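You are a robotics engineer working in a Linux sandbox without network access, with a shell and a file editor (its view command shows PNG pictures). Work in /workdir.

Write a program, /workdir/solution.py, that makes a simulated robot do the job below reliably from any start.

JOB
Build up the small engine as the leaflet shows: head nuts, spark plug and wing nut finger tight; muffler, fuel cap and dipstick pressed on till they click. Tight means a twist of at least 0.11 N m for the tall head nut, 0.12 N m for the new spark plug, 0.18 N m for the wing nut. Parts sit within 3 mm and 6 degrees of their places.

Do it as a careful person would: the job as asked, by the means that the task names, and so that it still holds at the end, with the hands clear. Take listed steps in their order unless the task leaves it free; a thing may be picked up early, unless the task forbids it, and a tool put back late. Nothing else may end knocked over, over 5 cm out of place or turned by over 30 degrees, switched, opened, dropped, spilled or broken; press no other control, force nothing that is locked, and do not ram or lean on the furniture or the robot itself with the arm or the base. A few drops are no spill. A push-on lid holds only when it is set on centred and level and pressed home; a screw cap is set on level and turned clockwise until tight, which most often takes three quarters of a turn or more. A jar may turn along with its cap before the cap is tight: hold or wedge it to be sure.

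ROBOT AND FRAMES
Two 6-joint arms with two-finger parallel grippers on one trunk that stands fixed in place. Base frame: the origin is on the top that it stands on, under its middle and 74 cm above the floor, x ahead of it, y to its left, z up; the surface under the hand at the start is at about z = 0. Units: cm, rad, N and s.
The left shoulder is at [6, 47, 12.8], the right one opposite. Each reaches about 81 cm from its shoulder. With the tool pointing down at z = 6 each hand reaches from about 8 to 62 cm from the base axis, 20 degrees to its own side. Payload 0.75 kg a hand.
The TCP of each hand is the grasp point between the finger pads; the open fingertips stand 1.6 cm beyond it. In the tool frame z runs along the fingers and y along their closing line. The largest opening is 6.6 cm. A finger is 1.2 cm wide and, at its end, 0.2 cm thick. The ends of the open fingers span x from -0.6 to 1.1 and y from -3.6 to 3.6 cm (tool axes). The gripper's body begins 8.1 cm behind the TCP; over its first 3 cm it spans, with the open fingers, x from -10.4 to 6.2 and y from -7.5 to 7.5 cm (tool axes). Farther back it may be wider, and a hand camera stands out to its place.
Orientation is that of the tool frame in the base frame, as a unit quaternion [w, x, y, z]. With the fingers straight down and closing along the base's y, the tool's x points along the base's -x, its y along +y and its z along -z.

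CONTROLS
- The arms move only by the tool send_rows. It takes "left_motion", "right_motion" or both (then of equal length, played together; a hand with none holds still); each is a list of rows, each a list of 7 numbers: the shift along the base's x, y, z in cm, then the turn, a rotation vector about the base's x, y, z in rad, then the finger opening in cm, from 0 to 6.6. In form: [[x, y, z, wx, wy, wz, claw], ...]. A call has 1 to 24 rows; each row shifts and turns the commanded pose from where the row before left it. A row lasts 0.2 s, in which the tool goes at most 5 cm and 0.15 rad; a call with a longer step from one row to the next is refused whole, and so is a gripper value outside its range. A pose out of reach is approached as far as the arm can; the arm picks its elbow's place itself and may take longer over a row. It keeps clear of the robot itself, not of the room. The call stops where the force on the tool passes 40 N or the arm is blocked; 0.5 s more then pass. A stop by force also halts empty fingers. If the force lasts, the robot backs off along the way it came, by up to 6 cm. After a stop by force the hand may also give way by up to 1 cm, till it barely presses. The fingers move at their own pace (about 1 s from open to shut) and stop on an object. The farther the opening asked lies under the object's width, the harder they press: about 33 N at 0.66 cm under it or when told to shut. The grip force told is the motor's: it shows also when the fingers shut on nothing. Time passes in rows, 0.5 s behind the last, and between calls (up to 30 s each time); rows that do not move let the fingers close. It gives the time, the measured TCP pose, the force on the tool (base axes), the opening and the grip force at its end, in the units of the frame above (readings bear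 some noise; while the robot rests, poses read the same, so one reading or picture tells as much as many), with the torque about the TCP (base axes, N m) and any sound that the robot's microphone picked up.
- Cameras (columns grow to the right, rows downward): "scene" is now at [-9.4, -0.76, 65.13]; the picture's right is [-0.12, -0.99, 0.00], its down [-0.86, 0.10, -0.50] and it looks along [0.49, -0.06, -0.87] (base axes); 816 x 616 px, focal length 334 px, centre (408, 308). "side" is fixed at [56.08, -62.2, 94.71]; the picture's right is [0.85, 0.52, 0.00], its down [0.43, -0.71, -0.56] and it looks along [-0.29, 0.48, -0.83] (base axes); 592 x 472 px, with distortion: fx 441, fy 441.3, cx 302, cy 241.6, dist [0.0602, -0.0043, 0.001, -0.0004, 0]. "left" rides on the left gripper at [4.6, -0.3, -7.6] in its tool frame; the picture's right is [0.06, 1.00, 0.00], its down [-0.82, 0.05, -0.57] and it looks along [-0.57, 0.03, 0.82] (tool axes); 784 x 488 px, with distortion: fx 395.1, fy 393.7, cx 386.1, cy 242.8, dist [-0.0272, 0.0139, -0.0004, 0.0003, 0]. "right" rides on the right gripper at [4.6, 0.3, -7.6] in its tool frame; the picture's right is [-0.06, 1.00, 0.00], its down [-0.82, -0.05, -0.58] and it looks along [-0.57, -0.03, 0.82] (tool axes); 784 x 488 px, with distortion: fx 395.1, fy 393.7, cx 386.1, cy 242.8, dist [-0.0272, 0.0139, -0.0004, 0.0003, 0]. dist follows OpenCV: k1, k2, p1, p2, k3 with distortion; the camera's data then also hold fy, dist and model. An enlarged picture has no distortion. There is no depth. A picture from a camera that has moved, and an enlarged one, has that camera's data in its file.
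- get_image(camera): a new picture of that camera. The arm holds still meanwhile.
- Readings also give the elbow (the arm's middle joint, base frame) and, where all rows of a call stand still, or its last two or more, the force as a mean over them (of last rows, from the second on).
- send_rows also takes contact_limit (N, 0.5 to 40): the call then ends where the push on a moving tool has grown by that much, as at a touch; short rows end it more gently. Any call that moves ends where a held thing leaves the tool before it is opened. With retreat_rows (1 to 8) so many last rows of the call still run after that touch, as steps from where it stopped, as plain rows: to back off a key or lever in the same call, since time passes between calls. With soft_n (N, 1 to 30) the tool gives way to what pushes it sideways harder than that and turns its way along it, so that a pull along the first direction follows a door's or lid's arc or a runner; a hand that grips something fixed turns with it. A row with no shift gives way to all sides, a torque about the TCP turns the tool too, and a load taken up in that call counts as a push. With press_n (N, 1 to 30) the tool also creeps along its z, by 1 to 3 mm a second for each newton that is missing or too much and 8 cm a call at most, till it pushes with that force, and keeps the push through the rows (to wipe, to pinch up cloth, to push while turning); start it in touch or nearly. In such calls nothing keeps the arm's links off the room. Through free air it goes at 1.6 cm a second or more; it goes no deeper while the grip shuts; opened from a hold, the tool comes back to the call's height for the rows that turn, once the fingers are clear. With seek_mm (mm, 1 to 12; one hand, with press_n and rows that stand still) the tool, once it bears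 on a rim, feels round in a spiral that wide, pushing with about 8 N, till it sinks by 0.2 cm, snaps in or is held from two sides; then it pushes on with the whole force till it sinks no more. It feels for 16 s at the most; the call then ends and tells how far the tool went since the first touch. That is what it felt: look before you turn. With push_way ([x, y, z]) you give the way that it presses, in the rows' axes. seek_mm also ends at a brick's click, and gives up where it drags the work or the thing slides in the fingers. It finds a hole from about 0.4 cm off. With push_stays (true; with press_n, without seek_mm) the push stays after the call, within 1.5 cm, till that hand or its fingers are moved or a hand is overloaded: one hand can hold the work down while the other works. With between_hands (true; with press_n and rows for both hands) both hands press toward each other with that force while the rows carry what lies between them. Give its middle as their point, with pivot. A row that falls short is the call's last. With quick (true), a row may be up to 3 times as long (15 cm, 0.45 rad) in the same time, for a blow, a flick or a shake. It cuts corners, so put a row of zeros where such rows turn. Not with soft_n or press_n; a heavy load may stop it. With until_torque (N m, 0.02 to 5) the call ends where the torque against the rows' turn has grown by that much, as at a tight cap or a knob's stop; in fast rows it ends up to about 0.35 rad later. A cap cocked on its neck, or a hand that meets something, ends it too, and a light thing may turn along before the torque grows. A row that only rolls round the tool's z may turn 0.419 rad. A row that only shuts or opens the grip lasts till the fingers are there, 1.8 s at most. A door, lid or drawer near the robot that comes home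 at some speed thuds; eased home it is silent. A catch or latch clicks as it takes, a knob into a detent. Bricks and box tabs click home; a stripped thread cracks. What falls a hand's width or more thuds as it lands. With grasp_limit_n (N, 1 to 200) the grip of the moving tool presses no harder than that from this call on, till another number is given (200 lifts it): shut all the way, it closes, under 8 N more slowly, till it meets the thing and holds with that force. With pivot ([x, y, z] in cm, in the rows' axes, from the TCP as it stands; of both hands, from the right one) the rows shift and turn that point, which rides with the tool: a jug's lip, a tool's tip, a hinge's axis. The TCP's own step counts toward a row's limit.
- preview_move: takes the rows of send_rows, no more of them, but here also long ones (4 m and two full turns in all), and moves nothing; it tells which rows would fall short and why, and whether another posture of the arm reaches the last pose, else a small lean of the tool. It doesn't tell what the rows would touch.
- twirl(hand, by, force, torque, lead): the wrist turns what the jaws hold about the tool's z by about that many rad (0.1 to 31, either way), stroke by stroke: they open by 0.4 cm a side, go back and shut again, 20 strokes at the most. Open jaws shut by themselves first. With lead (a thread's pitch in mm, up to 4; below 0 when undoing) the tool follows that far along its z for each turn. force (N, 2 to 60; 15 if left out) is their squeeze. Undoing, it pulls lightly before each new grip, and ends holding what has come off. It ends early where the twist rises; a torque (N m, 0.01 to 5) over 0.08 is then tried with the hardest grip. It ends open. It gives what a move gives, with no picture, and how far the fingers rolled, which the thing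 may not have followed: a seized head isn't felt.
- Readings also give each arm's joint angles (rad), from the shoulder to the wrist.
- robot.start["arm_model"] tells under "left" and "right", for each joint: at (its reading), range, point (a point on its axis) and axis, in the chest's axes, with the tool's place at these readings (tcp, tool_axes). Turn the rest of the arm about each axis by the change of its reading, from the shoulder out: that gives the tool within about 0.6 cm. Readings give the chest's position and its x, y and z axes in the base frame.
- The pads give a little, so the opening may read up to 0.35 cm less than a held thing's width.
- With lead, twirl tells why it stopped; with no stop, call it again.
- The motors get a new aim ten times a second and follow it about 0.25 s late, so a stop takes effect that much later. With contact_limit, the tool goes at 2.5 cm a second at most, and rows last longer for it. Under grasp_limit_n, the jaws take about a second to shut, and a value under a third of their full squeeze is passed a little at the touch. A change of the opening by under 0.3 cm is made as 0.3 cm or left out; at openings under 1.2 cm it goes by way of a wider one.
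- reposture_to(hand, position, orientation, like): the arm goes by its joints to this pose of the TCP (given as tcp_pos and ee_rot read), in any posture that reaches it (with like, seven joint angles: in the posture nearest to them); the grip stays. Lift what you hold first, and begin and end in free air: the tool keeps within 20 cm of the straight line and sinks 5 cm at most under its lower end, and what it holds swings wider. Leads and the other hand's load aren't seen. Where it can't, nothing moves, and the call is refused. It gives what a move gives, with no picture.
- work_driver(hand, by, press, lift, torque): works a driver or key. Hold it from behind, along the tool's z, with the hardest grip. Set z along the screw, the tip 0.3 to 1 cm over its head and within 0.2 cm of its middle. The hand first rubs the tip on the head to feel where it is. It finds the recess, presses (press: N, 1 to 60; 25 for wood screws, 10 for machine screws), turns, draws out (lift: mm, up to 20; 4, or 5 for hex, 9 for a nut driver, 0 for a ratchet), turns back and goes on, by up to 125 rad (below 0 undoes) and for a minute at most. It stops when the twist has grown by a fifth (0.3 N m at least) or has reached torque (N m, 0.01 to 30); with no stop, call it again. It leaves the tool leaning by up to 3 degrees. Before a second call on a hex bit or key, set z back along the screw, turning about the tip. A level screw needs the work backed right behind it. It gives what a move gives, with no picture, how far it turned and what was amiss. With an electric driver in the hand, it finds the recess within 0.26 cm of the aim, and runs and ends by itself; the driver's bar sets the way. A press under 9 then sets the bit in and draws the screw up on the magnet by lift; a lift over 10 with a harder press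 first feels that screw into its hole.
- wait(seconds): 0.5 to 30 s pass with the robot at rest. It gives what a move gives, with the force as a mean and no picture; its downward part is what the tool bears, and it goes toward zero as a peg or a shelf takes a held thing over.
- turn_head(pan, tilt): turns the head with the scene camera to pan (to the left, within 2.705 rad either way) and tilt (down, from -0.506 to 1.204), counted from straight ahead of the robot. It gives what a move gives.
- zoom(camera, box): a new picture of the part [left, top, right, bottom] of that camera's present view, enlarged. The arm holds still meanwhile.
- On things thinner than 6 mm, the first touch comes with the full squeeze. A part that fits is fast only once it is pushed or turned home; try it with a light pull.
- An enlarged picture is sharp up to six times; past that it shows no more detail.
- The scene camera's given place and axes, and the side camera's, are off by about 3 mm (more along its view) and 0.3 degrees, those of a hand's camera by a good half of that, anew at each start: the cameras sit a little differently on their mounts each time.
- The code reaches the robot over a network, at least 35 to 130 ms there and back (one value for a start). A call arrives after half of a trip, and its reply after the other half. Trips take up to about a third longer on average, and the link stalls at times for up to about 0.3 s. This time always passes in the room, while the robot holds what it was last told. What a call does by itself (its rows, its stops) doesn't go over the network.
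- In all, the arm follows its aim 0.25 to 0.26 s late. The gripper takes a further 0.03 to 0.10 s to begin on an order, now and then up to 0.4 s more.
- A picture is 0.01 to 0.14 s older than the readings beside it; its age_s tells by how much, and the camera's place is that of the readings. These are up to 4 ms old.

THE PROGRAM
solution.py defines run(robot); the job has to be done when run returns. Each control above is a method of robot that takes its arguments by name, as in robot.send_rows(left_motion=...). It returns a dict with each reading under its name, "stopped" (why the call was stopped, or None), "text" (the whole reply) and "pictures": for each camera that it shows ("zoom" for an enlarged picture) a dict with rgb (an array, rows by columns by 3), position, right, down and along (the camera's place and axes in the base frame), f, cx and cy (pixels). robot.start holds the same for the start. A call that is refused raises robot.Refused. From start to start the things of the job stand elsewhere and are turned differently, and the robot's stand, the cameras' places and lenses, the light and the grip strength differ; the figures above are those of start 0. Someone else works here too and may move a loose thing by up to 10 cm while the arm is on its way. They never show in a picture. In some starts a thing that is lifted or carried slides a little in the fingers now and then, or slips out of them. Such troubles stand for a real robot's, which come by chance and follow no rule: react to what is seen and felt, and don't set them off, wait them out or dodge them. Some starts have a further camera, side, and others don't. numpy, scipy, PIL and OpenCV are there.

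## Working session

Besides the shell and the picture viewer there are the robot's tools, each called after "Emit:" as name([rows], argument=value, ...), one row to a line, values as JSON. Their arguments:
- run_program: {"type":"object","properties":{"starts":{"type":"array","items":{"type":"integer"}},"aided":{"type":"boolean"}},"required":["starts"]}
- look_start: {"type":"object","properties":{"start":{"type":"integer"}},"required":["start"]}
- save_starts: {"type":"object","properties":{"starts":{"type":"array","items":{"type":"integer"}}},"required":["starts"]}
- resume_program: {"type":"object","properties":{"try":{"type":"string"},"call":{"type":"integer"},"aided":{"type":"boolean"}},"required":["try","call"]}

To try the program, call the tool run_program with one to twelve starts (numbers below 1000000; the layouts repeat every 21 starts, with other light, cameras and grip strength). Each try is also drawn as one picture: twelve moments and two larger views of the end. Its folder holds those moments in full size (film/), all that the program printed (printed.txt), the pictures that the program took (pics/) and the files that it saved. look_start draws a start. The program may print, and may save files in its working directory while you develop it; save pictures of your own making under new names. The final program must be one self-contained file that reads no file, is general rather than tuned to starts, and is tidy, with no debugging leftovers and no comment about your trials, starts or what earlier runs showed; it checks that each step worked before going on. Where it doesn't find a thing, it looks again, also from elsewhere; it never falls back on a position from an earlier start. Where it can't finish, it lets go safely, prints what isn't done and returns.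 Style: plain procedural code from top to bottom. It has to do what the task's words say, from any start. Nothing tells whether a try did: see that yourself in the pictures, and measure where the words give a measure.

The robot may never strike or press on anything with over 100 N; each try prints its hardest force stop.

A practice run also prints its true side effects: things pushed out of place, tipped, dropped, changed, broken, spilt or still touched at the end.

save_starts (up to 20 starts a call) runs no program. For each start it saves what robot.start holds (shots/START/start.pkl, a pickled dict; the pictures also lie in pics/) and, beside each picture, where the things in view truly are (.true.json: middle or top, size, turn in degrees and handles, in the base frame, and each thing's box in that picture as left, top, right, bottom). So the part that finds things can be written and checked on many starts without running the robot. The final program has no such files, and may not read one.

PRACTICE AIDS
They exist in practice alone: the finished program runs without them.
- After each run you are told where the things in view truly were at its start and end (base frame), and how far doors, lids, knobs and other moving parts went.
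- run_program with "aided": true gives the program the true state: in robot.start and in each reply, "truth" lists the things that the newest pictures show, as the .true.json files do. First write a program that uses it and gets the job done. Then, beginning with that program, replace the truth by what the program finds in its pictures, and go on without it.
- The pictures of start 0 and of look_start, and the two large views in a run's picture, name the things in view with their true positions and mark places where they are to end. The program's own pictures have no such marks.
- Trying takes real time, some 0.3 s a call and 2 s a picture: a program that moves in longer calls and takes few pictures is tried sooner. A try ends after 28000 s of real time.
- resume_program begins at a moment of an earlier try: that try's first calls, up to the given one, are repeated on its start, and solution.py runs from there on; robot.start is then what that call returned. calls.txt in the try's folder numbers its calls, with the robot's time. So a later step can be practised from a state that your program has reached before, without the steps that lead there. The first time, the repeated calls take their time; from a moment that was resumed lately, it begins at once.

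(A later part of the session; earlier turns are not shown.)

```bash
cd /workdir; ls; wc -l src/*; cat src/h_motion.py
```

```text
__pycache__
an1.py
an2.py
an3.py
an4.py
arm1.py
arm2.py
build.py
cam.py
dev.py
devtruth.py
drift.py
e1.py
e2.py
ed.py
eng.pkl
eng.py
eng2.py
exy.json
exy.py
harness.py
lg
lib.py
ls1.py
m1.py
m_head.py
m_leaf.py
m_plug.py
m_three.py
mk.sh
mk2.sh
montage.py
odd
offline.py
parts1.py
parts2.py
parts3.py
pfit.py
pics
plan_lib.py
rawlog.py
runs
selfB.pkl
sheet.py
shots
solution.py
src
src_025
src_031
src_032
src_034
src_036
src_037
start0
t_18.py
t_b.py
t_blob.py
t_blob2.py
t_blob3.py
t_c.py
t_cal.py
t_cal2.py
t_creep.py
t_creep2.py
t_d.py
t_edge.py
t_eng.py
t_eng2.py
t_first.py
t_g.py
t_hard.py
t_leaf.py
t_look.py
t_nut.py
t_odd.py
t_or.py
t_plan.py
t_prev.py
t_prev2.py
t_prof.py
t_push.py
t_roll.py
t_roll2.py
t_see.py
t_self.py
t_st.py
t_st2.py
t_survey.py
t_tr.py
t_v.py
t_w2.py
t_w3.py
t_why.py
t_wing.py
v
   102 src/a_base.py
    61 src/b_arm.py
   150 src/c_solids.py
    60 src/d_robot_shape.py
   242 src/e_vision.py
   188 src/f_things.py
   145 src/g_world.py
   270 src/h_motion.py
   205 src/i_grasps.py
    53 src/j_start.py
   358 src/k_handling.py
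   190 src/l_survey.py
   117 src/m_job.py
  2141 total


# ---------------------------------------------------------------- keeping clear

JOINT_LOW = np.array([-2.9, -1.6, 0.42, -2.6, 0.22, -3.0])
JOINT_HIGH = np.array([2.9, 1.19, 3.02, 2.6, 2.14, 3.0])
REST_POSTURE = np.array([0, -0.75, 1.95, 0, 1.85, 0])
FAR = 5.0


def in_range(joints):
    return ((joints > JOINT_LOW) & (joints < JOINT_HIGH)).all(-1)


def room_around(centres, radii, obstacles):
    """The least distance of each set of balls (sets, balls, 3) from the robot's posts and the obstacles."""
    x, y, z = np.moveaxis(centres, -1, 0)
    room, low, high = np.full(z.shape, FAR), centres.min((0, 1)), centres.max((0, 1))
    for (px, py), half, top in POSTS:
        if (low[:2] - half - FAR < (px, py)).all() and (high[:2] + half + FAR > (px, py)).all():
            dx, dy = np.abs(x - px), np.abs(y - py)
            room = np.minimum(room, np.maximum(np.max([dx, dy, (dx + dy) / np.sqrt(2)], 0) - half, z - top))
    for name, frame in obstacles:
        bulk = bulk_of(name)
        corners = box_corners(bulk, frame)
        first, last = corners.min(0), corners.max(0)
        if (first < high).all() and (last > low).all():
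            near = (z < last[2]) & (x > first[0]) & (x < last[0]) & (y > first[1]) & (y < last[1])
            distance = distance_to(bulk, place(inverse(frame), centres[near]))
            room[near] = np.minimum(room[near], np.where(distance < bulk.margin - 1e-3, distance, FAR))
    return (room - radii).min(1)


def arm_room(hand, joints, opening, obstacles):
    """How far the hand and the forearm stay from the obstacles in each of some postures."""
    elbow, wrist, tool = arm_links(hand, joints)
    balls = hand_balls(opening)
    forearm = wrist[:, None] + (elbow - wrist)[:, None] * np.linspace(0, 0.6, 6)[:, None]
    return np.minimum(room_around(place(tool, balls[:, :3]), balls[:, 3], obstacles), room_around(forearm, 3.5, obstacles) * 2)


def over_table(tools, opening):
    """The height of the hand's lowest point."""
    balls = hand_balls(opening)
    return (tools[..., 2, :3] @ balls[:, :3].T - balls[:, 3]).min(-1) + tools[..., 2, 3] + 0.05


def outer_points(name, frames):
    points = bulk_of(name).creases[:, :3]
    return place(frames, points[::1 + len(points) // 150])


def held_by(hand):
    return next((part for part in world.parts if part.hand == hand), None)


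def path_room(hand, path):
    """How far the arm and its load stay from everything else in each of some postures."""
    part, tools = held_by(hand), forward(hand, path)
    opening, obstacles = world.arms[hand].opening if part is None else width_now(hand), things([part])
    rooms = [arm_room(hand, path, opening, obstacles), over_table(tools, opening) + 0.1]
    if part is not None:
        points = outer_points(part.name, tools @ part.in_hand)
        rooms += [room_around(points, 0.0, obstacles), points[..., 2].min(1) + 0.1]
    return np.min(rooms, 0)


# ---------------------------------------------------------------- moving

def dead_band(hand, joints):
    """The middle and half width of the band by which each joint trails its aim, from weight and friction."""
    elbow, wrist, tool = arm_links(hand, joints)
    outward = np.array([np.cos(joints[0]), np.sin(joints[0]), 0])
    elbow, wrist, tip = (np.array([elbow, wrist, tool[:3, 3]]) - SHOULDER[hand]) @ outward
    shoulder_load, elbow_load = 0.081 * elbow + 0.084 * wrist + 0.03 * tip, 0.084 * wrist + 0.03 * tip - 0.114 * elbow
    return (1e-3 * np.array([0, -2.7 * shoulder_load, -3.2 * elbow_load, 0, -0.5, 0]),
            1e-3 * np.array([4.5, max(2.0 * abs(shoulder_load), 4), 2.1 * abs(elbow_load), 3.3, 1.5, 3.5]))


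def aim_for(hand, joints, ways=0):
    middle, half = dead_band(hand, joints)
    return joints - joint_errors(hand) + middle + ways * half + world.arms[hand].bias


def set_aim(hand, aim):
    """Sends the arm to an aim close by. Unlike rows, this leaves no doubt about where the aim is."""
    target = shifted(forward(hand, aim), -stand_error(hand))
    reply = ask('reposture_to', hand=hand, position=target[:3, 3].tolist(), like=world.reading[hand + '_joint angles'],
                orientation=np.roll(Rotation.from_matrix(target[:3, :3]).as_quat(), 1).tolist())
    world.arms[hand].aim = aim
    return not reply['stopped']


def retake(hand):
    """Sets the aim, which is unknown after a stop, to where the arm stands."""
    arm = world.arms[hand]
    arm.aim, arm.bias = joints_now(hand) - joint_errors(hand), np.zeros(6)
    with suppress(world.robot.Refused):
        set_aim(hand, aim_for(hand, joints_now(hand)))


def rows_through(hand, aims, opening):
    """Rows that lead the aim through these joint angles, each with the aim at its end."""
    rows, last = [], world.arms[hand].aim
    for aim in aims:
        step = difference(forward(hand, last), forward(hand, aim))
        count = int(max(norm(step[:3]) / 4.7, norm(step[3:]) / 0.143)) + 1
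        ends = np.linspace(last, aim, count + 1)
        tools = forward(hand, ends)
        rows += [([*difference(a, b).tolist(), float(opening)], end) for a, b, end in zip(tools, tools[1:], ends[1:])]
        last = aim
    return rows


def aims_along(hand, path):
    """The aims for a path of true joint angles, leading every joint by its friction."""
    anchor, ways, aims = joints_now(hand), np.zeros(6), []
    for joints in path:
        moving = np.abs(joints - anchor) > 7e-4
        ways, anchor = np.where(moving, np.sign(joints - anchor), ways), np.where(moving, joints, anchor)
        aims.append(aim_for(hand, joints, ways))
    return aims


def note_lag(hand, joints):
    """Learns by how much the arm fell short of a posture in free air."""
    arm, lag = world.arms[hand], np.clip(joints - joints_now(hand), -0.02, 0.02)
    arm.bias = np.clip(arm.bias + lag * np.clip(np.abs(lag) * 100, 0.3, 0.9), -0.03, 0.03)


def play(hand, path, free=True, **limits):
    """Moves through true joint angles, a row each; tells if it got through."""
    arm = world.arms[hand]
    rows = rows_through(hand, aims_along(hand, path), arm.opening)
    for first in range(0, len(rows), 24):
        batch = rows[first:first + 24]
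        reply = ask('send_rows', **{hand + '_motion': [row for row, _ in batch]}, **limits)
        arm.aim = batch[-1][1]
        if reply['stopped'] or any('out of reach' in key for key in reply):
            retake(hand)
            return False
    if free:
        note_lag(hand, path[-1])
    return True


def set_fingers(hand, opening, **limits):
    world.arms[hand].opening = float(np.clip(opening, 0, 6.6))
    ask('send_rows', **{hand + '_motion': [[0.0] * 6 + [world.arms[hand].opening]] * 2}, **limits)


def line(start, end, count):
    step = difference(start, end)
    return np.array([pose(start[:3, 3] + share * step[:3], turn(share * step[3:]) @ start[:3, :3])
                     for share in np.arange(1, count + 1) / count])


def glide(hand, target, pace=1.0, free=True, **limits):
    """Moves the tool along a straight line, by so many cm a row."""
    start = tool_now(hand)
    step = difference(start, target)
    path = backward(hand, line(start, target, int(max(norm(step[:3]), 15 * norm(step[3:])) / pace) + 1))
    if np.abs(np.diff(np.vstack([joints_now(hand), path]), axis=0)).max() > 0.6:
        raise Trouble('the wrist is at its limit')
    return play(hand, path, free, **limits)


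def settle(hand, target, tolerance=0.05, point=(0, 0, 0)):
    """Corrects the pose till a point of the tool is within tolerance of its place, or just clear of what lies under it."""
    arm, bias = world.arms[hand], world.arms[hand].bias
    if np.abs(backward(hand, target) - joints_now(hand)).max() > 0.1 and not glide(hand, target):
        raise Trouble('the arm was held up')
    for _ in range(7):
        now = tool_now(hand)
        miss = place(now, point) - place(target, point)
        if miss[2] > 0 and world.reading[hand + '_ft_force'][2] > 13:
            target, arm.bias = shifted(target, UP * (miss[2] + 0.03)), bias
        elif norm(miss) < tolerance and norm(difference(now, target)[3:]) < 0.012:
            break
        joints = backward(hand, target)
        if not set_aim(hand, aims_along(hand, [joints])[0]):
            retake(hand)
            raise Trouble('the arm was held up')
        note_lag(hand, joints)


def raised(hand, joints, height):
    """The posture with the hand that much higher. As far as the reach asks, the wrist is drawn in and the hand leans out."""
    _, wrist, tool = arm_links(hand, joints)
    offset = wrist + UP * height - SHOULDER[hand]
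    widest = np.sqrt(max(max(57.0, norm(wrist - SHOULDER[hand])) ** 2 - offset[2] ** 2, 1))
    outward, excess = unit(offset * [1, 1, 0]), max(norm(offset[:2]) - widest, 0)
    leaning = turned(tool, np.cross(outward, UP) * min(excess / HAND, 0.15) * (tool[2, 2] < -0.9), wrist)
    return np.clip(backward(hand, shifted(leaning, UP * height - outward * excess)), JOINT_LOW, JOINT_HIGH)


def rows_along(hand, corners):
    """Postures, a row each, along a path with corners; slow near its ends and corners."""
    path = []
    for start, end in zip(corners, corners[1:]):
        tools = forward(hand, np.linspace(start, end, 7))
        steps = np.array([difference(a, b) for a, b in zip(tools, tools[1:])])
        count = int(6 * max(norm(steps[:, :3], axis=1).max() / 3.6, norm(steps[:, 3:], axis=1).max() / 0.115)) + 2
        speeds = np.r_[0.5, np.ones(count - 2), 0.4]
        path += list(start + (np.cumsum(speeds) / speeds.sum())[:, None] * (end - start)) * bool(np.abs(end - start).max() > 1e-6)
    return np.array(path or corners[-1:])


def stops_near(hand, joints):
    """Postures by which the hand may leave a tight place."""
    tool = forward(hand, joints)
    inward = unit(SHOULDER[hand] - tool[:3, 3]) * [5, 5, 0]
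    back, drawn = backward(hand, np.array([backed(tool, 4), shifted(tool, inward + UP * 5)])).clip(JOINT_LOW, JOINT_HIGH)
    lifted = [raised(hand, base, height) for base in (joints, back, drawn) for height in (4, 9, 16, 26)]
    return [back, drawn] + lifted + [base + swing * np.eye(6)[0] for base in lifted[1::8] for swing in (-0.25, 0.25)]


def free_way(hand, start, goal):
    """The corners of the shortest way that keeps clear of everything."""
    stops = np.array([start, goal, REST_POSTURE, *stops_near(hand, start), *stops_near(hand, goal)])
    places, end_rooms = forward(hand, stops)[:, :3, 3], path_room(hand, stops[:2])
    lengths = 2 + np.maximum(norm(places - places[:, None], axis=-1) / 3.6, norm(stops - stops[:, None], axis=-1) / 0.115)
    safe = {}
    while True:
        before, route = dijkstra(lengths, indices=1, return_predecessors=True)[1], [0]
        while route[-1] != 1:
            route.append(before[route[-1]])
        legs = {tuple(sorted(leg)) for leg in zip(route, route[1:])}
        if legs <= set(safe):
            break
        for a, b in legs - set(safe):
            path = np.linspace(stops[a], stops[b], int(2 * lengths[a, b]))
            room, from_ends = path_room(hand, path), norm(forward(hand, path)[:, None, :3, 3] - places[:2], axis=-1)
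            wanted = np.minimum(end_rooms - 0.2 + 0.2 * from_ends, 1.8).min(1)
            safe[a, b] = (room > np.minimum(wanted - 0.3, 0.5)).all()
            lengths[a, b] = lengths[b, a] = lengths[a, b] + 20 * (wanted - room).clip(0).max() + 500 * (not safe[a, b])
    if not all(safe[leg] for leg in legs):
        raise Trouble('there is no free way')
    return stops[route]


def travel(hand, goal, opening=None):
    """Goes to a posture by a free way, and sets the fingers as soon as there is room for that."""
    arm, before = world.arms[hand], world.arms[hand].opening
    after = arm.opening = opening or before
    path = rows_along(hand, free_way(hand, joints_now(hand), goal))
    cramped = np.argmax(path_room(hand, path[:10]) > 0.4) if abs(after - before) > 0.3 else 0
    for leg, width in ((path[:cramped], before), (path[cramped:], after)):
        arm.opening = width
        if len(leg) and not play(hand, leg):
            raise Trouble('the arm was held up')


def park(hand, watching=False):
    """Takes an arm out of the way, with its camera on the engine if it is to watch."""
    posture = REST_POSTURE + watching * np.array([heading(world.engine[:3, 3] - SHOULDER[hand]), 0, 0, 0, -0.5, 0])
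    if np.abs(joints_now(hand) - posture).max() > 0.1:
        travel(hand, posture, 6.6)


def clears_base(hand, path, opening):
    """Whether the robot lets the hand come as near to the arm's own base as in these postures, with a little to spare."""
    tools = forward(hand, path)
    inward = (SHOULDER[hand] - tools[:, :3, 3]) * [1, 1, 0]
    if norm(inward, axis=1).min() > 30:
        return True
    closer = [aim_for(hand, joints) for joints in backward(hand, shifted(tools, 0.5 * unit(inward)))]
    tools = forward(hand, np.vstack([np.linspace(world.arms[hand].aim, raised(hand, closer[0], 20), 6), closer]))
    rows = [[*difference(a, b).tolist(), min(opening + 0.5, 6.6)] for a, b in zip(tools, tools[1:])]
    return 'fall short' not in ask('preview_move', **{hand + '_motion': rows})['text']
```

```bash
cd /workdir; cat src/k_handling.py
```

```text
# ---------------------------------------------------------------- seeing a part from close by

FINE = [0.2, 0.15, 0.1, 0.07, 0.05, 0.04]


def new_part(name, frame):
    return SimpleNamespace(name=name, frame=frame, hand=None, in_hand=None, seat=None, seated=False)


def lose(part, why):
    world.parts = [kept for kept in world.parts if kept is not part]
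    raise Trouble(f'the {part.name} {why}')


def doubt(part, why):
    """Gives up a part that may have moved or have been mistaken; a spot that fails twice is ruled out."""
    world.ruled_out.append((part.name, middle_of(part.name, part.frame)))
    lose(part, why)


def middle_of(name, frame):
    return place(frame, shape_of(name).middle)


def folds_of(name):
    return KINDS[name].folds if name in KINDS else 2


def twins(name, frame):
    """A pose and, of a hexagon, the one turned on by half a face."""
    return [frame @ spin for spin in SPINS[:1 + 2 * (folds_of(name) == 6):2]]


def lookalikes(name, frame):
    """Ways to rest that are easily taken for this one: a plate turned by quarters or off its stand, a wing nut tipped over."""
    if folds_of(name) == 1:
        steps = (0, STAND_TOP * np.sign(STAND_TOP / 2 - frame[2, 3]))[:1 + (name == 'gasket')]
        return [shifted(frame @ spin, UP * step) for step in steps for spin in SPINS[::6]][1:]
    if folds_of(name) == 2 and tilt(frame) > 0.5:
        spot, yaw = middle_of(name, frame)[:2], heading(frame[:3, 2])
        return [resting_pose(name, spot, yaw, lean, spin) for lean, spin in KINDS[name].poses if lean]
    return []


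def resting_freedom(name, frame, reach, height=0.15):
    lying = tilt(frame) > 0.5
    turns = [0.1 if lying and folds_of(name) == 2 else 0.012, 0.012, min(0.3 * reach, 0.2) * bool(lying or folds_of(name))]
    return freedom(middle_of(name, frame), [reach, reach, height], turns, about_z(heading(frame[:3, 2])))


def sight_part(part, start, views, reach):
    """Fits a part that stands about in some views, the newest first; tells whether it is there."""
    hide_behind(views, [part])
    results = [search(shape_of(part.name), twins(part.name, frame), views, resting_freedom(part.name, frame, reach * 0.6), reach)
               for frame in [start] + lookalikes(part.name, start) * (not part.seated)]
    result = max(results, key=lambda found: found.score * (found.count > 0.5 * results[0].count) + 0.03 * (found is results[0]))
    if result.score < 0.4 or result.count <= 20:
        return False
    part.frame = result.frame
    note_stand(part)
    return True


def note_stand(part):
    if part.name == 'gasket' and abs(part.frame[2, 3] - STAND_TOP) < 0.6:
        world.furniture['stand'] = shifted(part.frame, -UP * part.frame[2, 3])


def sight_held(part, views):
    """Fits a part in the fingers. It likely sits as before, but it may have slid."""
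    hide_behind(views, [part])
    tool, shape = tool_now(part.hand), shape_of(part.name)
    before, pivot, axes = tool @ part.in_hand, place(tool, UP * 1.1), tool[:3, :3]
    free = freedom(pivot, [0.06, 0.07, 0.06], [0.03, 0.03, 0.03], axes)
    result = max((fit(shape, start, views, free, FINE) for start in twins(part.name, before)), key=lambda found: found.score)
    swings = [(0, angle, 0) for angle in (0, -0.1, 0.1, -0.2, 0.2, -0.3, 0.3)] + [(0, 0, angle) for angle in (-0.15, 0.15, -0.3, 0.3)]
    starts = [start for swing in swings for start in twins(part.name, turned(before, axes @ swing, pivot))]
    slid = search(shape, starts, views, freedom(pivot, [0.3, 0.08, 0.3], [0.04, 0.1, 0.06], axes), 1.0, 2)
    if slid.score > result.score + 0.08 + 0.1 * (result.score > 0.5) and slid.count > 0.7 * result.count:
        result = slid
    if result.score < 0.3 or result.count < 15 or width_now(part.hand) < 0.2:
        raise Trouble(f'the {part.name} is not in the hand')
    part.in_hand = inverse(tool) @ result.frame


def views_round(part, hand):
    """Views of a part's seat from the working hand, the idle hand and the head, and the seat's pose in them."""
    park(other(hand), watching=True)
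    views = [look(hand)]
    engine = sight_engine(views[0])
    engine = world.engine if engine is None else engine
    for camera in (other(hand), 'scene'):
        view = look(camera, place(engine, (*part.seat[:2, 3], DECK + 1)), 9)
        result = fit_engine(view, 0.25)
        if result is not None:
            view.frame = engine @ inverse(result.frame) @ view.frame
            views.append(view)
    return views, engine @ part.seat


def sight_seated(part, hand):
    """Fits a part on or above its seat; gives its height, or None if it isn't there."""
    kind, shape = KINDS[part.name], shape_of(part.name)
    views, seat = views_round(part, hand)
    seat, turns = unspun(part.name, seat, part.frame), np.arange(36 // kind.folds if kind.folds > 1 else 1) * 10 * DEG
    play = 0.12 if part.name in ('element', 'strainer') else 0.04
    free = freedom(middle_of(part.name, seat), [play, play, 0.4], [0.015, 0.015, 0.15 if kind.folds > 1 else 0.01])
    starts = [shifted(seat, UP * height) @ pose(rotation=about_z(angle)) for height in np.arange(0, kind.entry + 0.3, 0.4) for angle in turns]
    result = search(shape, starts, hide_behind(views, [part]), free, 0.3, 3)
    if result.score < 0.35 or result.count < 15:
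        return None
    part.frame = result.frame
    return place(inverse(seat), result.frame[:3, 3])[2]


# ---------------------------------------------------------------- taking and putting

NUDGES = [(0, 0), (0, 0), (0.1, 0), (-0.1, 0), (0, 0.1), (0, -0.1)]


def unspun(name, target, frame):
    """The target, turned about its axis as the frame is, if the part's spin makes no difference."""
    if KINDS[name].folds == 1:
        return target
    rotation = (inverse(target) @ frame)[:3, :3]
    return target @ pose(rotation=about_z(np.arctan2(rotation[1, 0] - rotation[0, 1], rotation[0, 0] + rotation[1, 1])))


def carried_along(name, before, after):
    """The least motion that takes a part from one pose to another."""
    return (after if KINDS[name].folds == 2 else unspun(name, after, before)) @ inverse(before)


def tool_for(part, target, like):
    """The tool's pose, nearest to another one, that brings the held part to a target."""
    return unspun(part.name, target, like @ part.in_hand) @ inverse(part.in_hand)


def take(part, plan):
    """Picks a part up; if it lies so that the plan no longer serves, tells so and leaves it."""
    hand, grasp, arm, start = plan.hand, plan.grasp, world.arms[plan.hand], part.frame
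    park(other(hand))
    world.tried.append(plan.pick)
    travel(hand, backward(hand, backed(plan.pick, 5.5)), min(open_width(grasp) + 0.5, 6.6))
    views = []
    for back in (2.8, 0.8, 0):
        views.insert(0, look(hand))
        if not sight_part(part, start, views, 1.5):
            world.tried.pop()
            doubt(part, 'is not where it was')
        seen = part.frame
        drift = UP * wrapped(np.diff(outer_points(part.name, np.array([start, seen]))[..., 2].min(1)), STAND_TOP)
        part.frame = shifted(seen, -drift)
        pick = carried_along(part.name, start, part.frame) @ plan.pick
        pick = shifted(pick, UP * max(-over_table(pick, open_width(grasp)), 0))
        if norm(difference(plan.pick, pick)[2:] * [0.25, 1, 1, 1]) > 0.2:
            world.tried.pop()
            return False
        if back > 1 and arm_room(hand, backward(hand, line(backed(pick, 4), pick, 4)), open_width(grasp), things([part])).min() < -0.1:
            return False
        pick = shifted(pick, drift)
        arm.opening = open_width(grasp)
        glide(hand, backed(pick, back), 0.8, back > 1)
        settle(hand, backed(pick, back), 0.06 if grasp.sink else 0.1, UP * TIP)
    if (tool_now(hand) - pick)[2, 3] > 0.35:
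        raise Trouble(f'the fingers do not get down to the {part.name}')
    if grasp.sink:
        set_fingers(hand, 0, grasp_limit_n=3)
        glide(hand, backed(pick, -grasp.sink), 0.15, False)
    set_fingers(hand, 0, grasp_limit_n=KINDS[part.name].squeeze)
    tool, lift = tool_now(hand), lift_of(part)
    part.hand, part.in_hand, part.seated = hand, inverse(tool) @ seen, False
    part.in_hand[1, 3] -= place(part.in_hand, grasp.at)[1]
    glide(hand, shifted(tool, UP * lift), 0.5, False)
    sight_held(part, [look(hand)])
    return True


def height_over(part, seat):
    return place(inverse(seat), (tool_now(part.hand) @ part.in_hand)[:3, 3])[2]


def lower_into(part, put, lowest):
    """Brings the held part over its seat and down to a height above it; where it catches, tries again close by."""
    hand, kind = part.hand, KINDS[part.name]
    travel(hand, backward(hand, tool_for(part, shifted(world.engine @ part.seat, UP * (kind.entry + 1.5)), put)))
    for attempt, nudge in enumerate(NUDGES):
        for above in (0.8, 0.25)[attempt > 0:]:
            views, seat = views_round(part, hand)
            sight_held(part, views)
            target = shifted(seat, (*nudge, 0))
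            settle(hand, tool_for(part, shifted(target, UP * (kind.entry + above)), put), 0.04 + 0.1 * above, part.in_hand[:3, 3])
        for height in sorted({max(kind.entry - 0.7, lowest), lowest}, reverse=True):
            goal, foot = tool_for(part, shifted(target, UP * height), put), part.in_hand[:3, 3]
            highest = max(height, kind.stop) + min(0.35, (kind.entry - kind.stop) / 2)
            glide(hand, goal, 0.25, False)
            if height_over(part, seat) > highest or kind.folds == 1 and norm((place(tool_now(hand), foot) - place(goal, foot))[:2]) > 0.1:
                settle(hand, goal, 0.12, foot)
            if height_over(part, seat) > highest:
                break
        else:
            return shifted(seat, UP * kind.stop)
        glide(hand, tool_for(part, shifted(target, UP * (kind.entry + 0.8)), put), 0.5, False)
    raise Trouble(f'the {part.name} does not go in')


def let_go(part, frame):
    hand = part.hand
    frame = unspun(part.name, frame, tool_now(hand) @ part.in_hand)
    set_fingers(hand, width_now(hand) + 0.3 + KINDS[part.name].spread)
    part.hand, part.frame = None, frame
    if width_now(hand) < world.arms[hand].opening - 0.4:  # a finger has caught on something
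        glide(hand, shifted(tool_now(hand), UP * 0.7), 0.15, False)
    glide(hand, backed(tool_now(hand), 3.5), 0.7)


def put_down(part, put, target):
    """Sets the held part on the table."""
    hand = part.hand
    travel(hand, backward(hand, tool_for(part, shifted(target, UP * 3), put)))
    glide(hand, tool_for(part, shifted(target, UP * 0.5), put), 0.6)
    down = tool_for(part, shifted(target, -UP * 0.15), put)
    glide(hand, shifted(down, UP * max(-over_table(down, width_now(hand) + 1), 0)), 0.2, False)
    let_go(part, shifted(target, -UP * 0.1))


def bring(part):
    """Takes a part, by way of the table if it lies awkwardly, and sets it on its seat; gives the hand that did it."""
    for _ in range(6):
        goals = goals_on_engine(part.name, part.seat)
        plan = plan_move(part, goals)
        if plan.cost > 4.0:
            table = goals_on_table(part, goals)
            first = plan_move(part, table, odd_grasps(part))
            if first.cost + 1 < plan.cost:
                if take(part, first):
                    put_down(part, first.put, table.frames[first.goal])
                continue
        if np.isfinite(plan.cost) and take(part, plan):
            frame, part.seated = lower_into(part, plan.put, goals.heights[plan.goal]), True
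            let_go(part, frame)
            return plan.hand
    doubt(part, 'cannot be taken')


# ---------------------------------------------------------------- screwing and pressing

def twist_now(hand):
    """The torque against a clockwise turn, the wrist's friction included."""
    return -np.dot(world.reading[hand + '_wrist_torque'], tool_now(hand)[:3, 2])


def roll(hand, angle, opening, joints=None, **limits):
    """Sets the fingers and turns the last joint alone, the others resting at some angles; tells if it got through."""
    arm, count = world.arms[hand], int(abs(angle) / 0.41) + 1
    rows = [[0.0] * 6 + [opening]] * (opening != arm.opening)
    if joints is not None:
        aim = np.r_[aim_for(hand, joints)[:5], arm.aim[5]]
        rows += [row for row, _ in rows_through(hand, [aim], opening)]
        arm.aim = aim
    rows += [[0.0] * 3 + (forward(hand, arm.aim)[:3, 2] * angle / count).tolist() + [opening]] * count
    arm.aim, arm.opening = arm.aim + angle * np.eye(6)[5], opening
    if ask('send_rows', **{hand + '_motion': rows}, **limits)['stopped']:
        retake(hand)
        return False
    return True


def from_above(part, hold, opening, lean_cost, sweep):
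    """The hand and the pose for a grip along a part's axis, leaning no more than the reach asks."""
    point, options = place(part.frame, hold.at), []
    for hand, lean in product(HANDS, np.array([0, 2, 3, 4, 5, 6.5, 10, 15, 22]) * DEG):
        axis = np.cross(UP, unit((SHOULDER[hand] - point) * [1, 1, 0]))
        tools = np.array([turned(frame @ gripping(hold), axis * lean, point) for frame in part.frame @ SPINS[::24 // (KINDS[part.name].folds or 8)]])
        costs, joints = visit_costs(hand, tools[:, None])
        room = arm_room(hand, joints[:, 0], opening, things([part]))
        costs += lean_cost * lean * (1 + 6 * lean) + 12 * (0.58 - joints[:, 0, 2]).clip(0)
        costs += np.where((room.min() if sweep else room) > 0, 0, 10) + 0.1 * np.abs(joints[:, 0, 5] + sweep)
        options.append((costs.min(), hand, tools[costs.argmin()]))
    cost, hand, tool = min(options, key=lambda option: option[0])
    if cost > 10:
        raise Trouble(f'the {part.name} is out of reach')
    return hand, tool


def hover_over(part, hand, tool, opening):
    """Goes to just above a pose at a part on its seat and looks; gives the corrected pose and the part's height."""
    start, kind = part.frame, KINDS[part.name]
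    park(other(hand), watching=True)
    travel(hand, raised(hand, backward(hand, tool), 2.6), opening)
    height = sight_seated(part, hand)
    if height is None:
        lose(part, 'is not on its place')
    spin = heading((inverse(start) @ part.frame)[:3, 0]) * bool(kind.folds)
    spin = wrapped(spin, 2 * np.pi / (kind.folds or 1))
    return shifted(tool, part.frame[:3, 3] - start[:3, 3]) @ pose(rotation=about_z(-spin)), height


def wrist_friction(hand):
    opening, twists = world.arms[hand].opening, []
    for angle in (0.15, -0.15):
        roll(hand, angle, opening, grasp_limit_n=200)
        twists.append(twist_now(hand))
    return np.clip((twists[0] - twists[1]) / 2, 0.07, 0.2)


def screw_down(part):
    """Turns a part down its thread until it is tight: in long strokes at first, then feeling the twist step by step."""
    kind = KINDS[part.name]
    thread, face, lead = kind.thread, 2 * np.pi / kind.folds, kind.thread.pitch / (2 * np.pi)
    opening, end = thread.hold.width + 0.75, (face * (5.4 // face) + thread.play) / 2
    hand, tool = from_above(part, thread.hold, opening, 25, end)
    arm, (tool, first) = world.arms[hand], hover_over(part, hand, tool, opening)
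    glide(hand, backed(tool, 1.2), 0.6)
    settle(hand, tool, 0.07, UP)
    friction, twist, wary, play = wrist_friction(hand), 0.0, 0, thread.play
    height = kind.stop if first > kind.stop - 0.25 else first
    while twist < thread.twist and height > -0.4:
        joints = backward(hand, shifted(tool, UP * (max(height, 0) - first)))
        if arm.aim[5] > end - 0.05 and twist < 0.1 or arm.aim[5] > 2.9:
            roll(hand, -face * ((arm.aim[5] + end + 0.1 - thread.play) // face) - thread.play, opening, joints)
            settle(hand, forward(hand, np.r_[joints[:5], joints_now(hand)[5]]), 0.2, UP)
            play = thread.play
        before, free = joints_now(hand)[5], min(end - arm.aim[5], (height - 0.08) / lead + play)
        rest = joints if arm.opening == opening else None
        if free > 0.5 and wary <= 0 and twist < 0.1:
            wary = 0 if roll(hand, free, thread.shut, rest, until_torque=0.16) else 2
        else:
            roll(hand, 0.08 if twist > 0.1 or wary == 2 else 0.15 if thread.play else 0.3, thread.shut, rest)
            wary -= 1
        done = max(joints_now(hand)[5] - before, 0.05)
        twist, height, play = twist_now(hand) - friction, height - max(done - play, 0) * lead, max(play - done, 0)
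        if width_now(hand) < 1.0:
            twist, height = 0.0, -1.0
    jammed = height > 0.2 or norm((place(tool_now(hand), UP) - place(tool, UP))[:2]) > 0.45
    roll(hand, -thread.play / 2, opening + 0.3)
    glide(hand, forward(hand, raised(hand, joints_now(hand), 2.8)), 0.7)
    if twist < thread.twist or jammed:
        raise Trouble(f'the {part.name} does not get tight')
    return hand


def press_home(part):
    """Pushes a part down with the shut fingers, harder and harder, until it clicks; a valve only until it is down."""
    kind = KINDS[part.name]
    hand, tool = from_above(part, grip(kind.top, 0, TIP), 0.0, 3, 0)
    tool, height = hover_over(part, hand, tool, 2.0)
    set_fingers(hand, 0, grasp_limit_n=200)
    settle(hand, shifted(tool, UP * 0.3), 0.1, UP * TIP)
    for force in (10, 17, 24, 30):
        reply = ask('send_rows', **{hand + '_motion': [[0.0] * 7] * 10}, press_n=force, push_way=[0, 0, -1])
        if world.clicked or reply['stopped'] or tool_now(hand)[2, 3] < tool[2, 3] - height - (0.8 if kind.stop else 0):
            break
    retake(hand)
    travel(hand, raised(hand, joints_now(hand), 3.5), 2.0)
    return hand
```

```bash
cd /workdir; cat src/l_survey.py src/m_job.py
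```

```text
# ---------------------------------------------------------------- finding the things on the table

CELL = 0.2


def steep_pixels(view):
    image = level_image(view, 0)
    return np.uint8(norm(np.dstack([cv2.Sobel(image, -1, 1, 0), cv2.Sobel(image, -1, 0, 1)]), axis=-1) > 0.6)


def table_corners(view):
    """The near right and the far left corner of the top in reach; its sides show as long straight edges."""
    x, y = np.mgrid[-1:75:0.5, -70:70:0.5]
    grid = np.dstack([x, y, 0 * x])
    seen = unhidden(hide_behind([view])[0], grid.reshape(-1, 3), 0.5).reshape(x.shape)
    steep = seen * sample(cv2.dilate(steep_pixels(view), np.ones((3, 3))), project(view, grid))
    xs, ys = (values[steep.sum(axis) > 0.7 * seen.sum(axis).clip(40)] for values, axis in ((x[:, 0], 1), (y[0], 0)))
    return np.array([[-1, ys[ys < -40].max(initial=-70) + 0.5], [xs[xs > 55].min(initial=75) - 0.5, ys[ys > 40].min(initial=70) - 0.5]])


def on_table(view, pixels):
    lens = [[view.focal[0], 0, view.centre[0]], [0, view.focal[1], view.centre[1]], [0, 0, 1]]
    rays = cv2.undistortPoints(pixels[:, None].astype(float), np.array(lens), view.dist)[:, 0]
    rays = np.c_[rays, np.ones(len(rays))] @ view.frame[:3, :3].T
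    return view.frame[:3, 3] + rays * (view.frame[2, 3] / np.maximum(-rays[:, 2:], 1e-3))


def blobs_in(view):
    """Clusters of sharp edges that no known thing accounts for, each as points on the table."""
    low, high = world.table
    points = on_table(view, np.vstack([np.argwhere(steep_pixels(view))[:, ::-1], (0, 0)]))[:, :2]
    cells = np.unique(((points[((points > low) & (points < high)).all(1)] - low) / CELL).astype(int), axis=0)
    points = np.c_[low + (cells + 0.5) * CELL, np.zeros(len(cells))]
    seen = unhidden(hide_behind([view])[0], points, 0.5)
    marks = np.zeros(((high - low) / CELL + 1).astype(int), np.uint8)
    marks[tuple(cells[seen].T)] = 1
    labels = cv2.connectedComponents(cv2.dilate(marks, np.ones((4, 4))))[1][tuple(cells.T)] * seen
    blobs = [points[labels == label] for label in np.unique(labels[seen])]
    return sorted((blob for blob in blobs if len(blob) > 7), key=lambda blob: -len(blob))


def circle_round(blob):
    centre = (blob.min(0) + blob.max(0)) / 2
    return centre, norm(blob - centre, axis=1).max()


def resting_poses(name, view, point):
    """The ways in which a thing could rest so that its middle is seen at a point of the table."""
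    shape, eye, poses = shape_of(name), view.frame[:3, 3], []
    for lean, spin in KINDS[name].poses if name in KINDS else [UPRIGHT]:
        period = 2 * np.pi if lean % 180 else 2 * np.pi / folds_of(name) if folds_of(name) else 0.01
        for yaw in period * spread(period * shape.size, 0.45, 1, 48):
            frame = shifted(resting_pose(name, np.zeros(2), yaw, lean, spin), UP * STAND_TOP * (name == 'gasket'))
            poses.append(shifted(frame, (point + (eye - point) * middle_of(name, frame)[2] / eye[2]) * [1, 1, 0]))
    return poses


def tint_match(name, frame, view):
    """How well a thing's colour against the table's is that of its kind, from 0 to 1; a glint may make it brighter."""
    shape, colours = shape_of(name), []
    inside = np.argwhere(shape.grid < 0) * shape.step + shape.low
    around = middle_of(name, frame) * [1, 1, 0] + np.c_[polygon(shape.size + 2.5, 60), np.zeros(60)]
    for points in (place(frame, inside[::1 + len(inside) // 300]), around):
        points = points[unhidden(view, points) | (np.arange(len(points)) == 0)]
        colours.append(np.median(sample(level_image(view, 1), project(view, points) / 2), 0))
    (red, green, blue), (bright, ruddy) = colours[0] - colours[1], TINTS[name]
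    brighter, redder = (red + green + blue) / 3 - bright, red - (green + blue) / 2 - ruddy
    glint = max(brighter, 0)
    return np.exp(-0.5 * (brighter / (0.45 + glint)) ** 2 - 0.5 * (redder / (0.15 + 0.25 * ruddy + 0.25 * glint)) ** 2)


def missing():
    names = [name for name, _ in things()]
    return [name for name in TINTS if names.count(name) < (len(KINDS[name].seats) if name in KINDS else 1)]


def look_in_rack(camera):
    """Finds the parts that stand in the rack's holes."""
    names, rack = sorted(set(missing()) & set(RACK_FEET)), world.furniture.get('rack')
    if not names or rack is None:
        return
    view = look(camera, rack[:3, 3] + UP * 5, 12)
    del world.furniture['rack']
    result = search(shape_of('rack'), [rack], hide_behind([view]), resting_freedom('rack', rack, 2, 0.04), 4)
    world.furniture['rack'] = rack = result.frame if result.score > 0.5 and result.count > 150 else rack
    for name in names:
        hide_behind([view])
        starts = [rack @ pose((0, hole, RACK_FEET[name])) for hole in RACK_HOLES]
        result = max((search(shape_of(name), twins(name, start), [view], resting_freedom(name, start, 0.3), 0.5) for start in starts),
                     key=lambda found: found.score * (found.count > 40))
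        if result.score > 0.4 and result.count > 40:
            world.parts.append(new_part(name, result.frame))


def identify(blob, view):
    """Fits the missing things to a blob and notes the one that matches, if any."""
    (point, radius), eye, best = circle_round(blob), view.frame[:3, 3], (0.35, None, None)
    for name in missing():
        shape = shape_of(name)
        if 0.3 < shape.size / radius < 2.2 and sum(name == wrong and norm((spot - point)[:2]) < 3 for wrong, spot in world.ruled_out) < 2:
            starts, reach = resting_poses(name, view, point), max(abs(radius - shape.size), 1.0) + max(0.25 * shape.size, 0.3)
            result = search(shape, starts, [view], resting_freedom(name, starts[-1], reach, 0.04), reach, 3, 500)
            apart = room_around(outer_points(name, result.frame[None]), 0.0, things())[0] > -0.2
            if apart and result.score > 0.42 and result.count > 0.6 * len(own_edges(shape, result.frame, eye, 500)):
                covered = hidden_by_shape(bulk_of(name), result.frame, blob, eye, 0.3).mean()
                best = max(best, (result.score * covered ** 0.5 * tint_match(name, result.frame, view), name, result.frame), key=lambda option: option[0])
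    _, name, frame = best
    if name == 'rack':
        world.furniture['rack'] = frame
        look_in_rack(view.camera)
    elif name:
        world.parts.append(new_part(name, frame))
        note_stand(world.parts[-1])
    return name is not None


def find_with(camera):
    """Looks for what is missing; gives the view and the middles of the blobs that stay unexplained."""
    whole, unexplained = look(camera), []
    if 'rack' in world.furniture and in_picture(whole, project(whole, world.furniture['rack'][:3, 3])):
        look_in_rack(camera)
    for rough in blobs_in(whole):
        point, radius = circle_round(rough)
        if missing() and unhidden(hide_behind([whole])[0], rough, 0.5).sum() > 7:
            view, found = look(camera, point, max(radius + 3, 7)), True
            while found:
                found = False
                for blob in blobs_in(view):
                    centre = circle_round(blob)[0]
                    if not found and norm(blob - point, axis=1).min() < radius + 0.5 and all(norm(centre - spot) > 0.7 for spot in unexplained):
                        found = identify(blob, view)
                        unexplained += [centre] * (not found and len(blob) > 30)
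    return hide_behind([whole])[0], unexplained


def well_shown(view, spots, farthest):
    pixels = project(view, spots)
    shown = (np.abs(pixels / view.size - 0.5) < 0.43).all(1) & (norm(spots - view.frame[:3, 3], axis=1) < farthest)
    shown[shown] = unhidden(view, spots[shown] + UP * 0.8, 1.2)
    return shown


def best_lookout(spots, weights):
    """The hand and the posture that show most of some spots on the table."""
    best, order = (0, None, None), np.searchsorted(np.cumsum(weights), spread(12, 1) * weights.sum())
    for hand, target, swing, lean in product(HANDS, spots[np.unique(order)], (-0.7, 0, 0.7), (-0.3, 0.15, 0.6)):
        joints = backward(hand, viewing_pose(hand, target, 20, swing, lean, 0))
        if posture_cost(joints) < 1 and path_room(hand, joints[None])[0] > 2:
            view = lens_view(hand, forward(hand, joints) @ world.arms[hand].mount)
            gain = weights @ well_shown(hide_behind([hide_behind_robot(view, hand, {hand: joints})])[0], spots, 45)
            if gain > best[0] and clears_base(hand, joints[None], 6.6):
                best = gain, hand, joints
    return best[1:]


def find_leaflet():
    """The leaflet stands in the arms' way, and its pictures aren't to be taken for parts."""
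    view, results = hide_behind([look('scene')])[0], []
    for y in range(-45, 46, 15):
        starts = [pose((50, y, 0), about_z(yaw * DEG)) for yaw in range(-20, 21, 5)]
        results.append(search(shape_of('leaflet'), starts, [view], freedom((55, y, 10), [6, 6, 0.1], [0.002, 0.002, 0.1]), 10, 3, 600))
    best = max(results, key=lambda result: result.score * (result.count > 100))
    if best.score > 0.42:
        world.furniture['leaflet'] = best.frame
    world.table = table_corners(view)


def survey():
    """Finds all loose things anew: with the head camera, then with the hands' where that one can't see."""
    world.parts = [part for part in world.parts if part.seated]
    for hand in HANDS:
        park(hand)
    if 'gasket' in missing():
        world.furniture.pop('stand', None)
    (x0, y0), (x1, y1) = world.table
    spots = np.mgrid[x0:x1:1.5, y0:y1:1.5, :1].reshape(3, -1).T
    spots = spots[room_around(spots[:, None] + UP * 0.3, 0.0, things()) > 0.7]
    view, unexplained = find_with('scene')
    weights = np.where(well_shown(view, spots, 130), 0.02, 1.0)
    for spot in unexplained:
        weights[norm(spots - spot, axis=1) < 2] = 4
    for _ in range(10):
        hand, joints = best_lookout(spots, weights) if missing() else (None, None)
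        if hand is None:
            break
        park(other(hand))
        travel(hand, joints, 6.6)
        weights[well_shown(find_with(hand)[0], spots, 45)] *= 0.1


# ---------------------------------------------------------------- the job

def look_at_seat(part):
    """Brings a hand's camera to a part's seat; gives the hand."""
    point, options = middle_of(part.name, world.engine @ part.seat), []
    for hand, distance, swing, lean in product(HANDS, (8, 11, 14), (-0.5, 0, 0.5), (0.15, 0.4)):
        joints = backward(hand, viewing_pose(hand, point, distance, swing, lean, 0))
        tight = arm_room(hand, joints[None], 6.6, things())[0] < 1.5
        options.append((posture_cost(joints) + 0.01 * norm(point - SHOULDER[hand]) + 0.1 * distance + 100 * tight, hand, joints))
    _, hand, joints = min(options, key=lambda option: option[0])
    park(other(hand), watching=True)
    travel(hand, joints, 6.6)
    return hand


def height_on_seat(part, hand):
    """How high a part stands over its place, as the hand sees it from where it is or from a better place."""
    height = sight_seated(part, hand)
    if height is None:
        height = sight_seated(part, look_at_seat(part))
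    if height is None:
        lose(part, 'is not on its place')
    return height


def part_for(name, seat):
    """The part that is on this seat already, else the handiest loose one; one that is nowhere may have fallen into place."""
    for searched in (False, True):
        parts = [part for part in world.parts if part.name == name and (part.seat is seat or not part.seated)]
        for part in parts:
            part.seat = seat
        if len(parts) > 1:
            return min(parts, key=lambda part: -1 if part.seated else plan_move(part, goals_on_engine(name, seat)).cost)
        if parts:
            return parts[0]
        if not searched:
            survey()
    part = new_part(name, world.engine @ seat)
    part.seat, part.seated = seat, True
    world.parts.append(part)
    height_on_seat(part, look_at_seat(part))
    return part


def fit_on(name, seat):
    """Sets a part on its seat, fastens it and checks that it is down."""
    kind, part = KINDS[name], part_for(name, seat)
    height = height_on_seat(part, look_at_seat(part) if part.seated else bring(part))
    if height > kind.stop + 0.35 and not kind.top:
        height = height_on_seat(part, bring(part))
    if kind.thread:
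        height = height_on_seat(part, screw_down(part))
    if kind.top and (not world.clicked if kind.stop else height > 0.2):
        height = height_on_seat(part, press_home(part))
    if kind.top and kind.stop and not world.clicked:
        raise Trouble(f'the {name} has not clicked')
    if height > 0.25 + 0.3 * world.clicked:
        raise Trouble(f'the {name} stands too high')
    world.tried, world.clicked = [], False


def set_aside(part):
    """Sets a held part on a free spot of the table."""
    table = goals_on_table(part, goals_on_engine(part.name, part.seat))
    table.costs, opening = table.costs.clip(max=10), width_now(part.hand) + 1
    puts = put_options(table, part.hand, inverse(part.in_hand), opening)
    costs = with_room(part.hand, puts, [opening], things([part]))
    if np.isfinite(costs).any():
        put_down(part, puts.tools[costs.argmin()], table.frames[puts.index[costs.argmin()]])
    else:
        put_down(part, world.tried[-1], part.frame)


def clear_hands():
    """Empties the hands safely and takes them out of the way."""
    for hand in HANDS:
        part = held_by(hand)
        if part and width_now(hand) > 0.2:
            set_aside(part)
        elif part:
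            world.parts = [kept for kept in world.parts if kept is not part]
        if world.arms[hand].opening < width_now(hand) - 0.2:
            set_fingers(hand, width_now(hand) + 0.8)
        park(hand)


def persist(action, *arguments):
    """Does a step, starting over with clear hands after any trouble; tells whether it got done."""
    for attempt in range(8):
        try:
            if attempt:
                clear_hands()
            action(*arguments)
            return True
        except (Trouble, world.robot.Refused) as trouble:
            print(f'trouble: {trouble}')
    return False


def get_ready():
    find_engine()
    find_leaflet()
    for hand in HANDS:
        calibrate_arm(hand)
    survey()


def run(robot):
    begin(robot)
    steps = [(name, seat) for name, kind in KINDS.items() for seat in kind.seats]
    if persist(get_ready):
        while steps and persist(fit_on, *steps[0]):
            steps.pop(0)
    persist(clear_hands)
    print('not done: ' + ', '.join(name for name, _ in steps) if steps else 'the engine is built')
```

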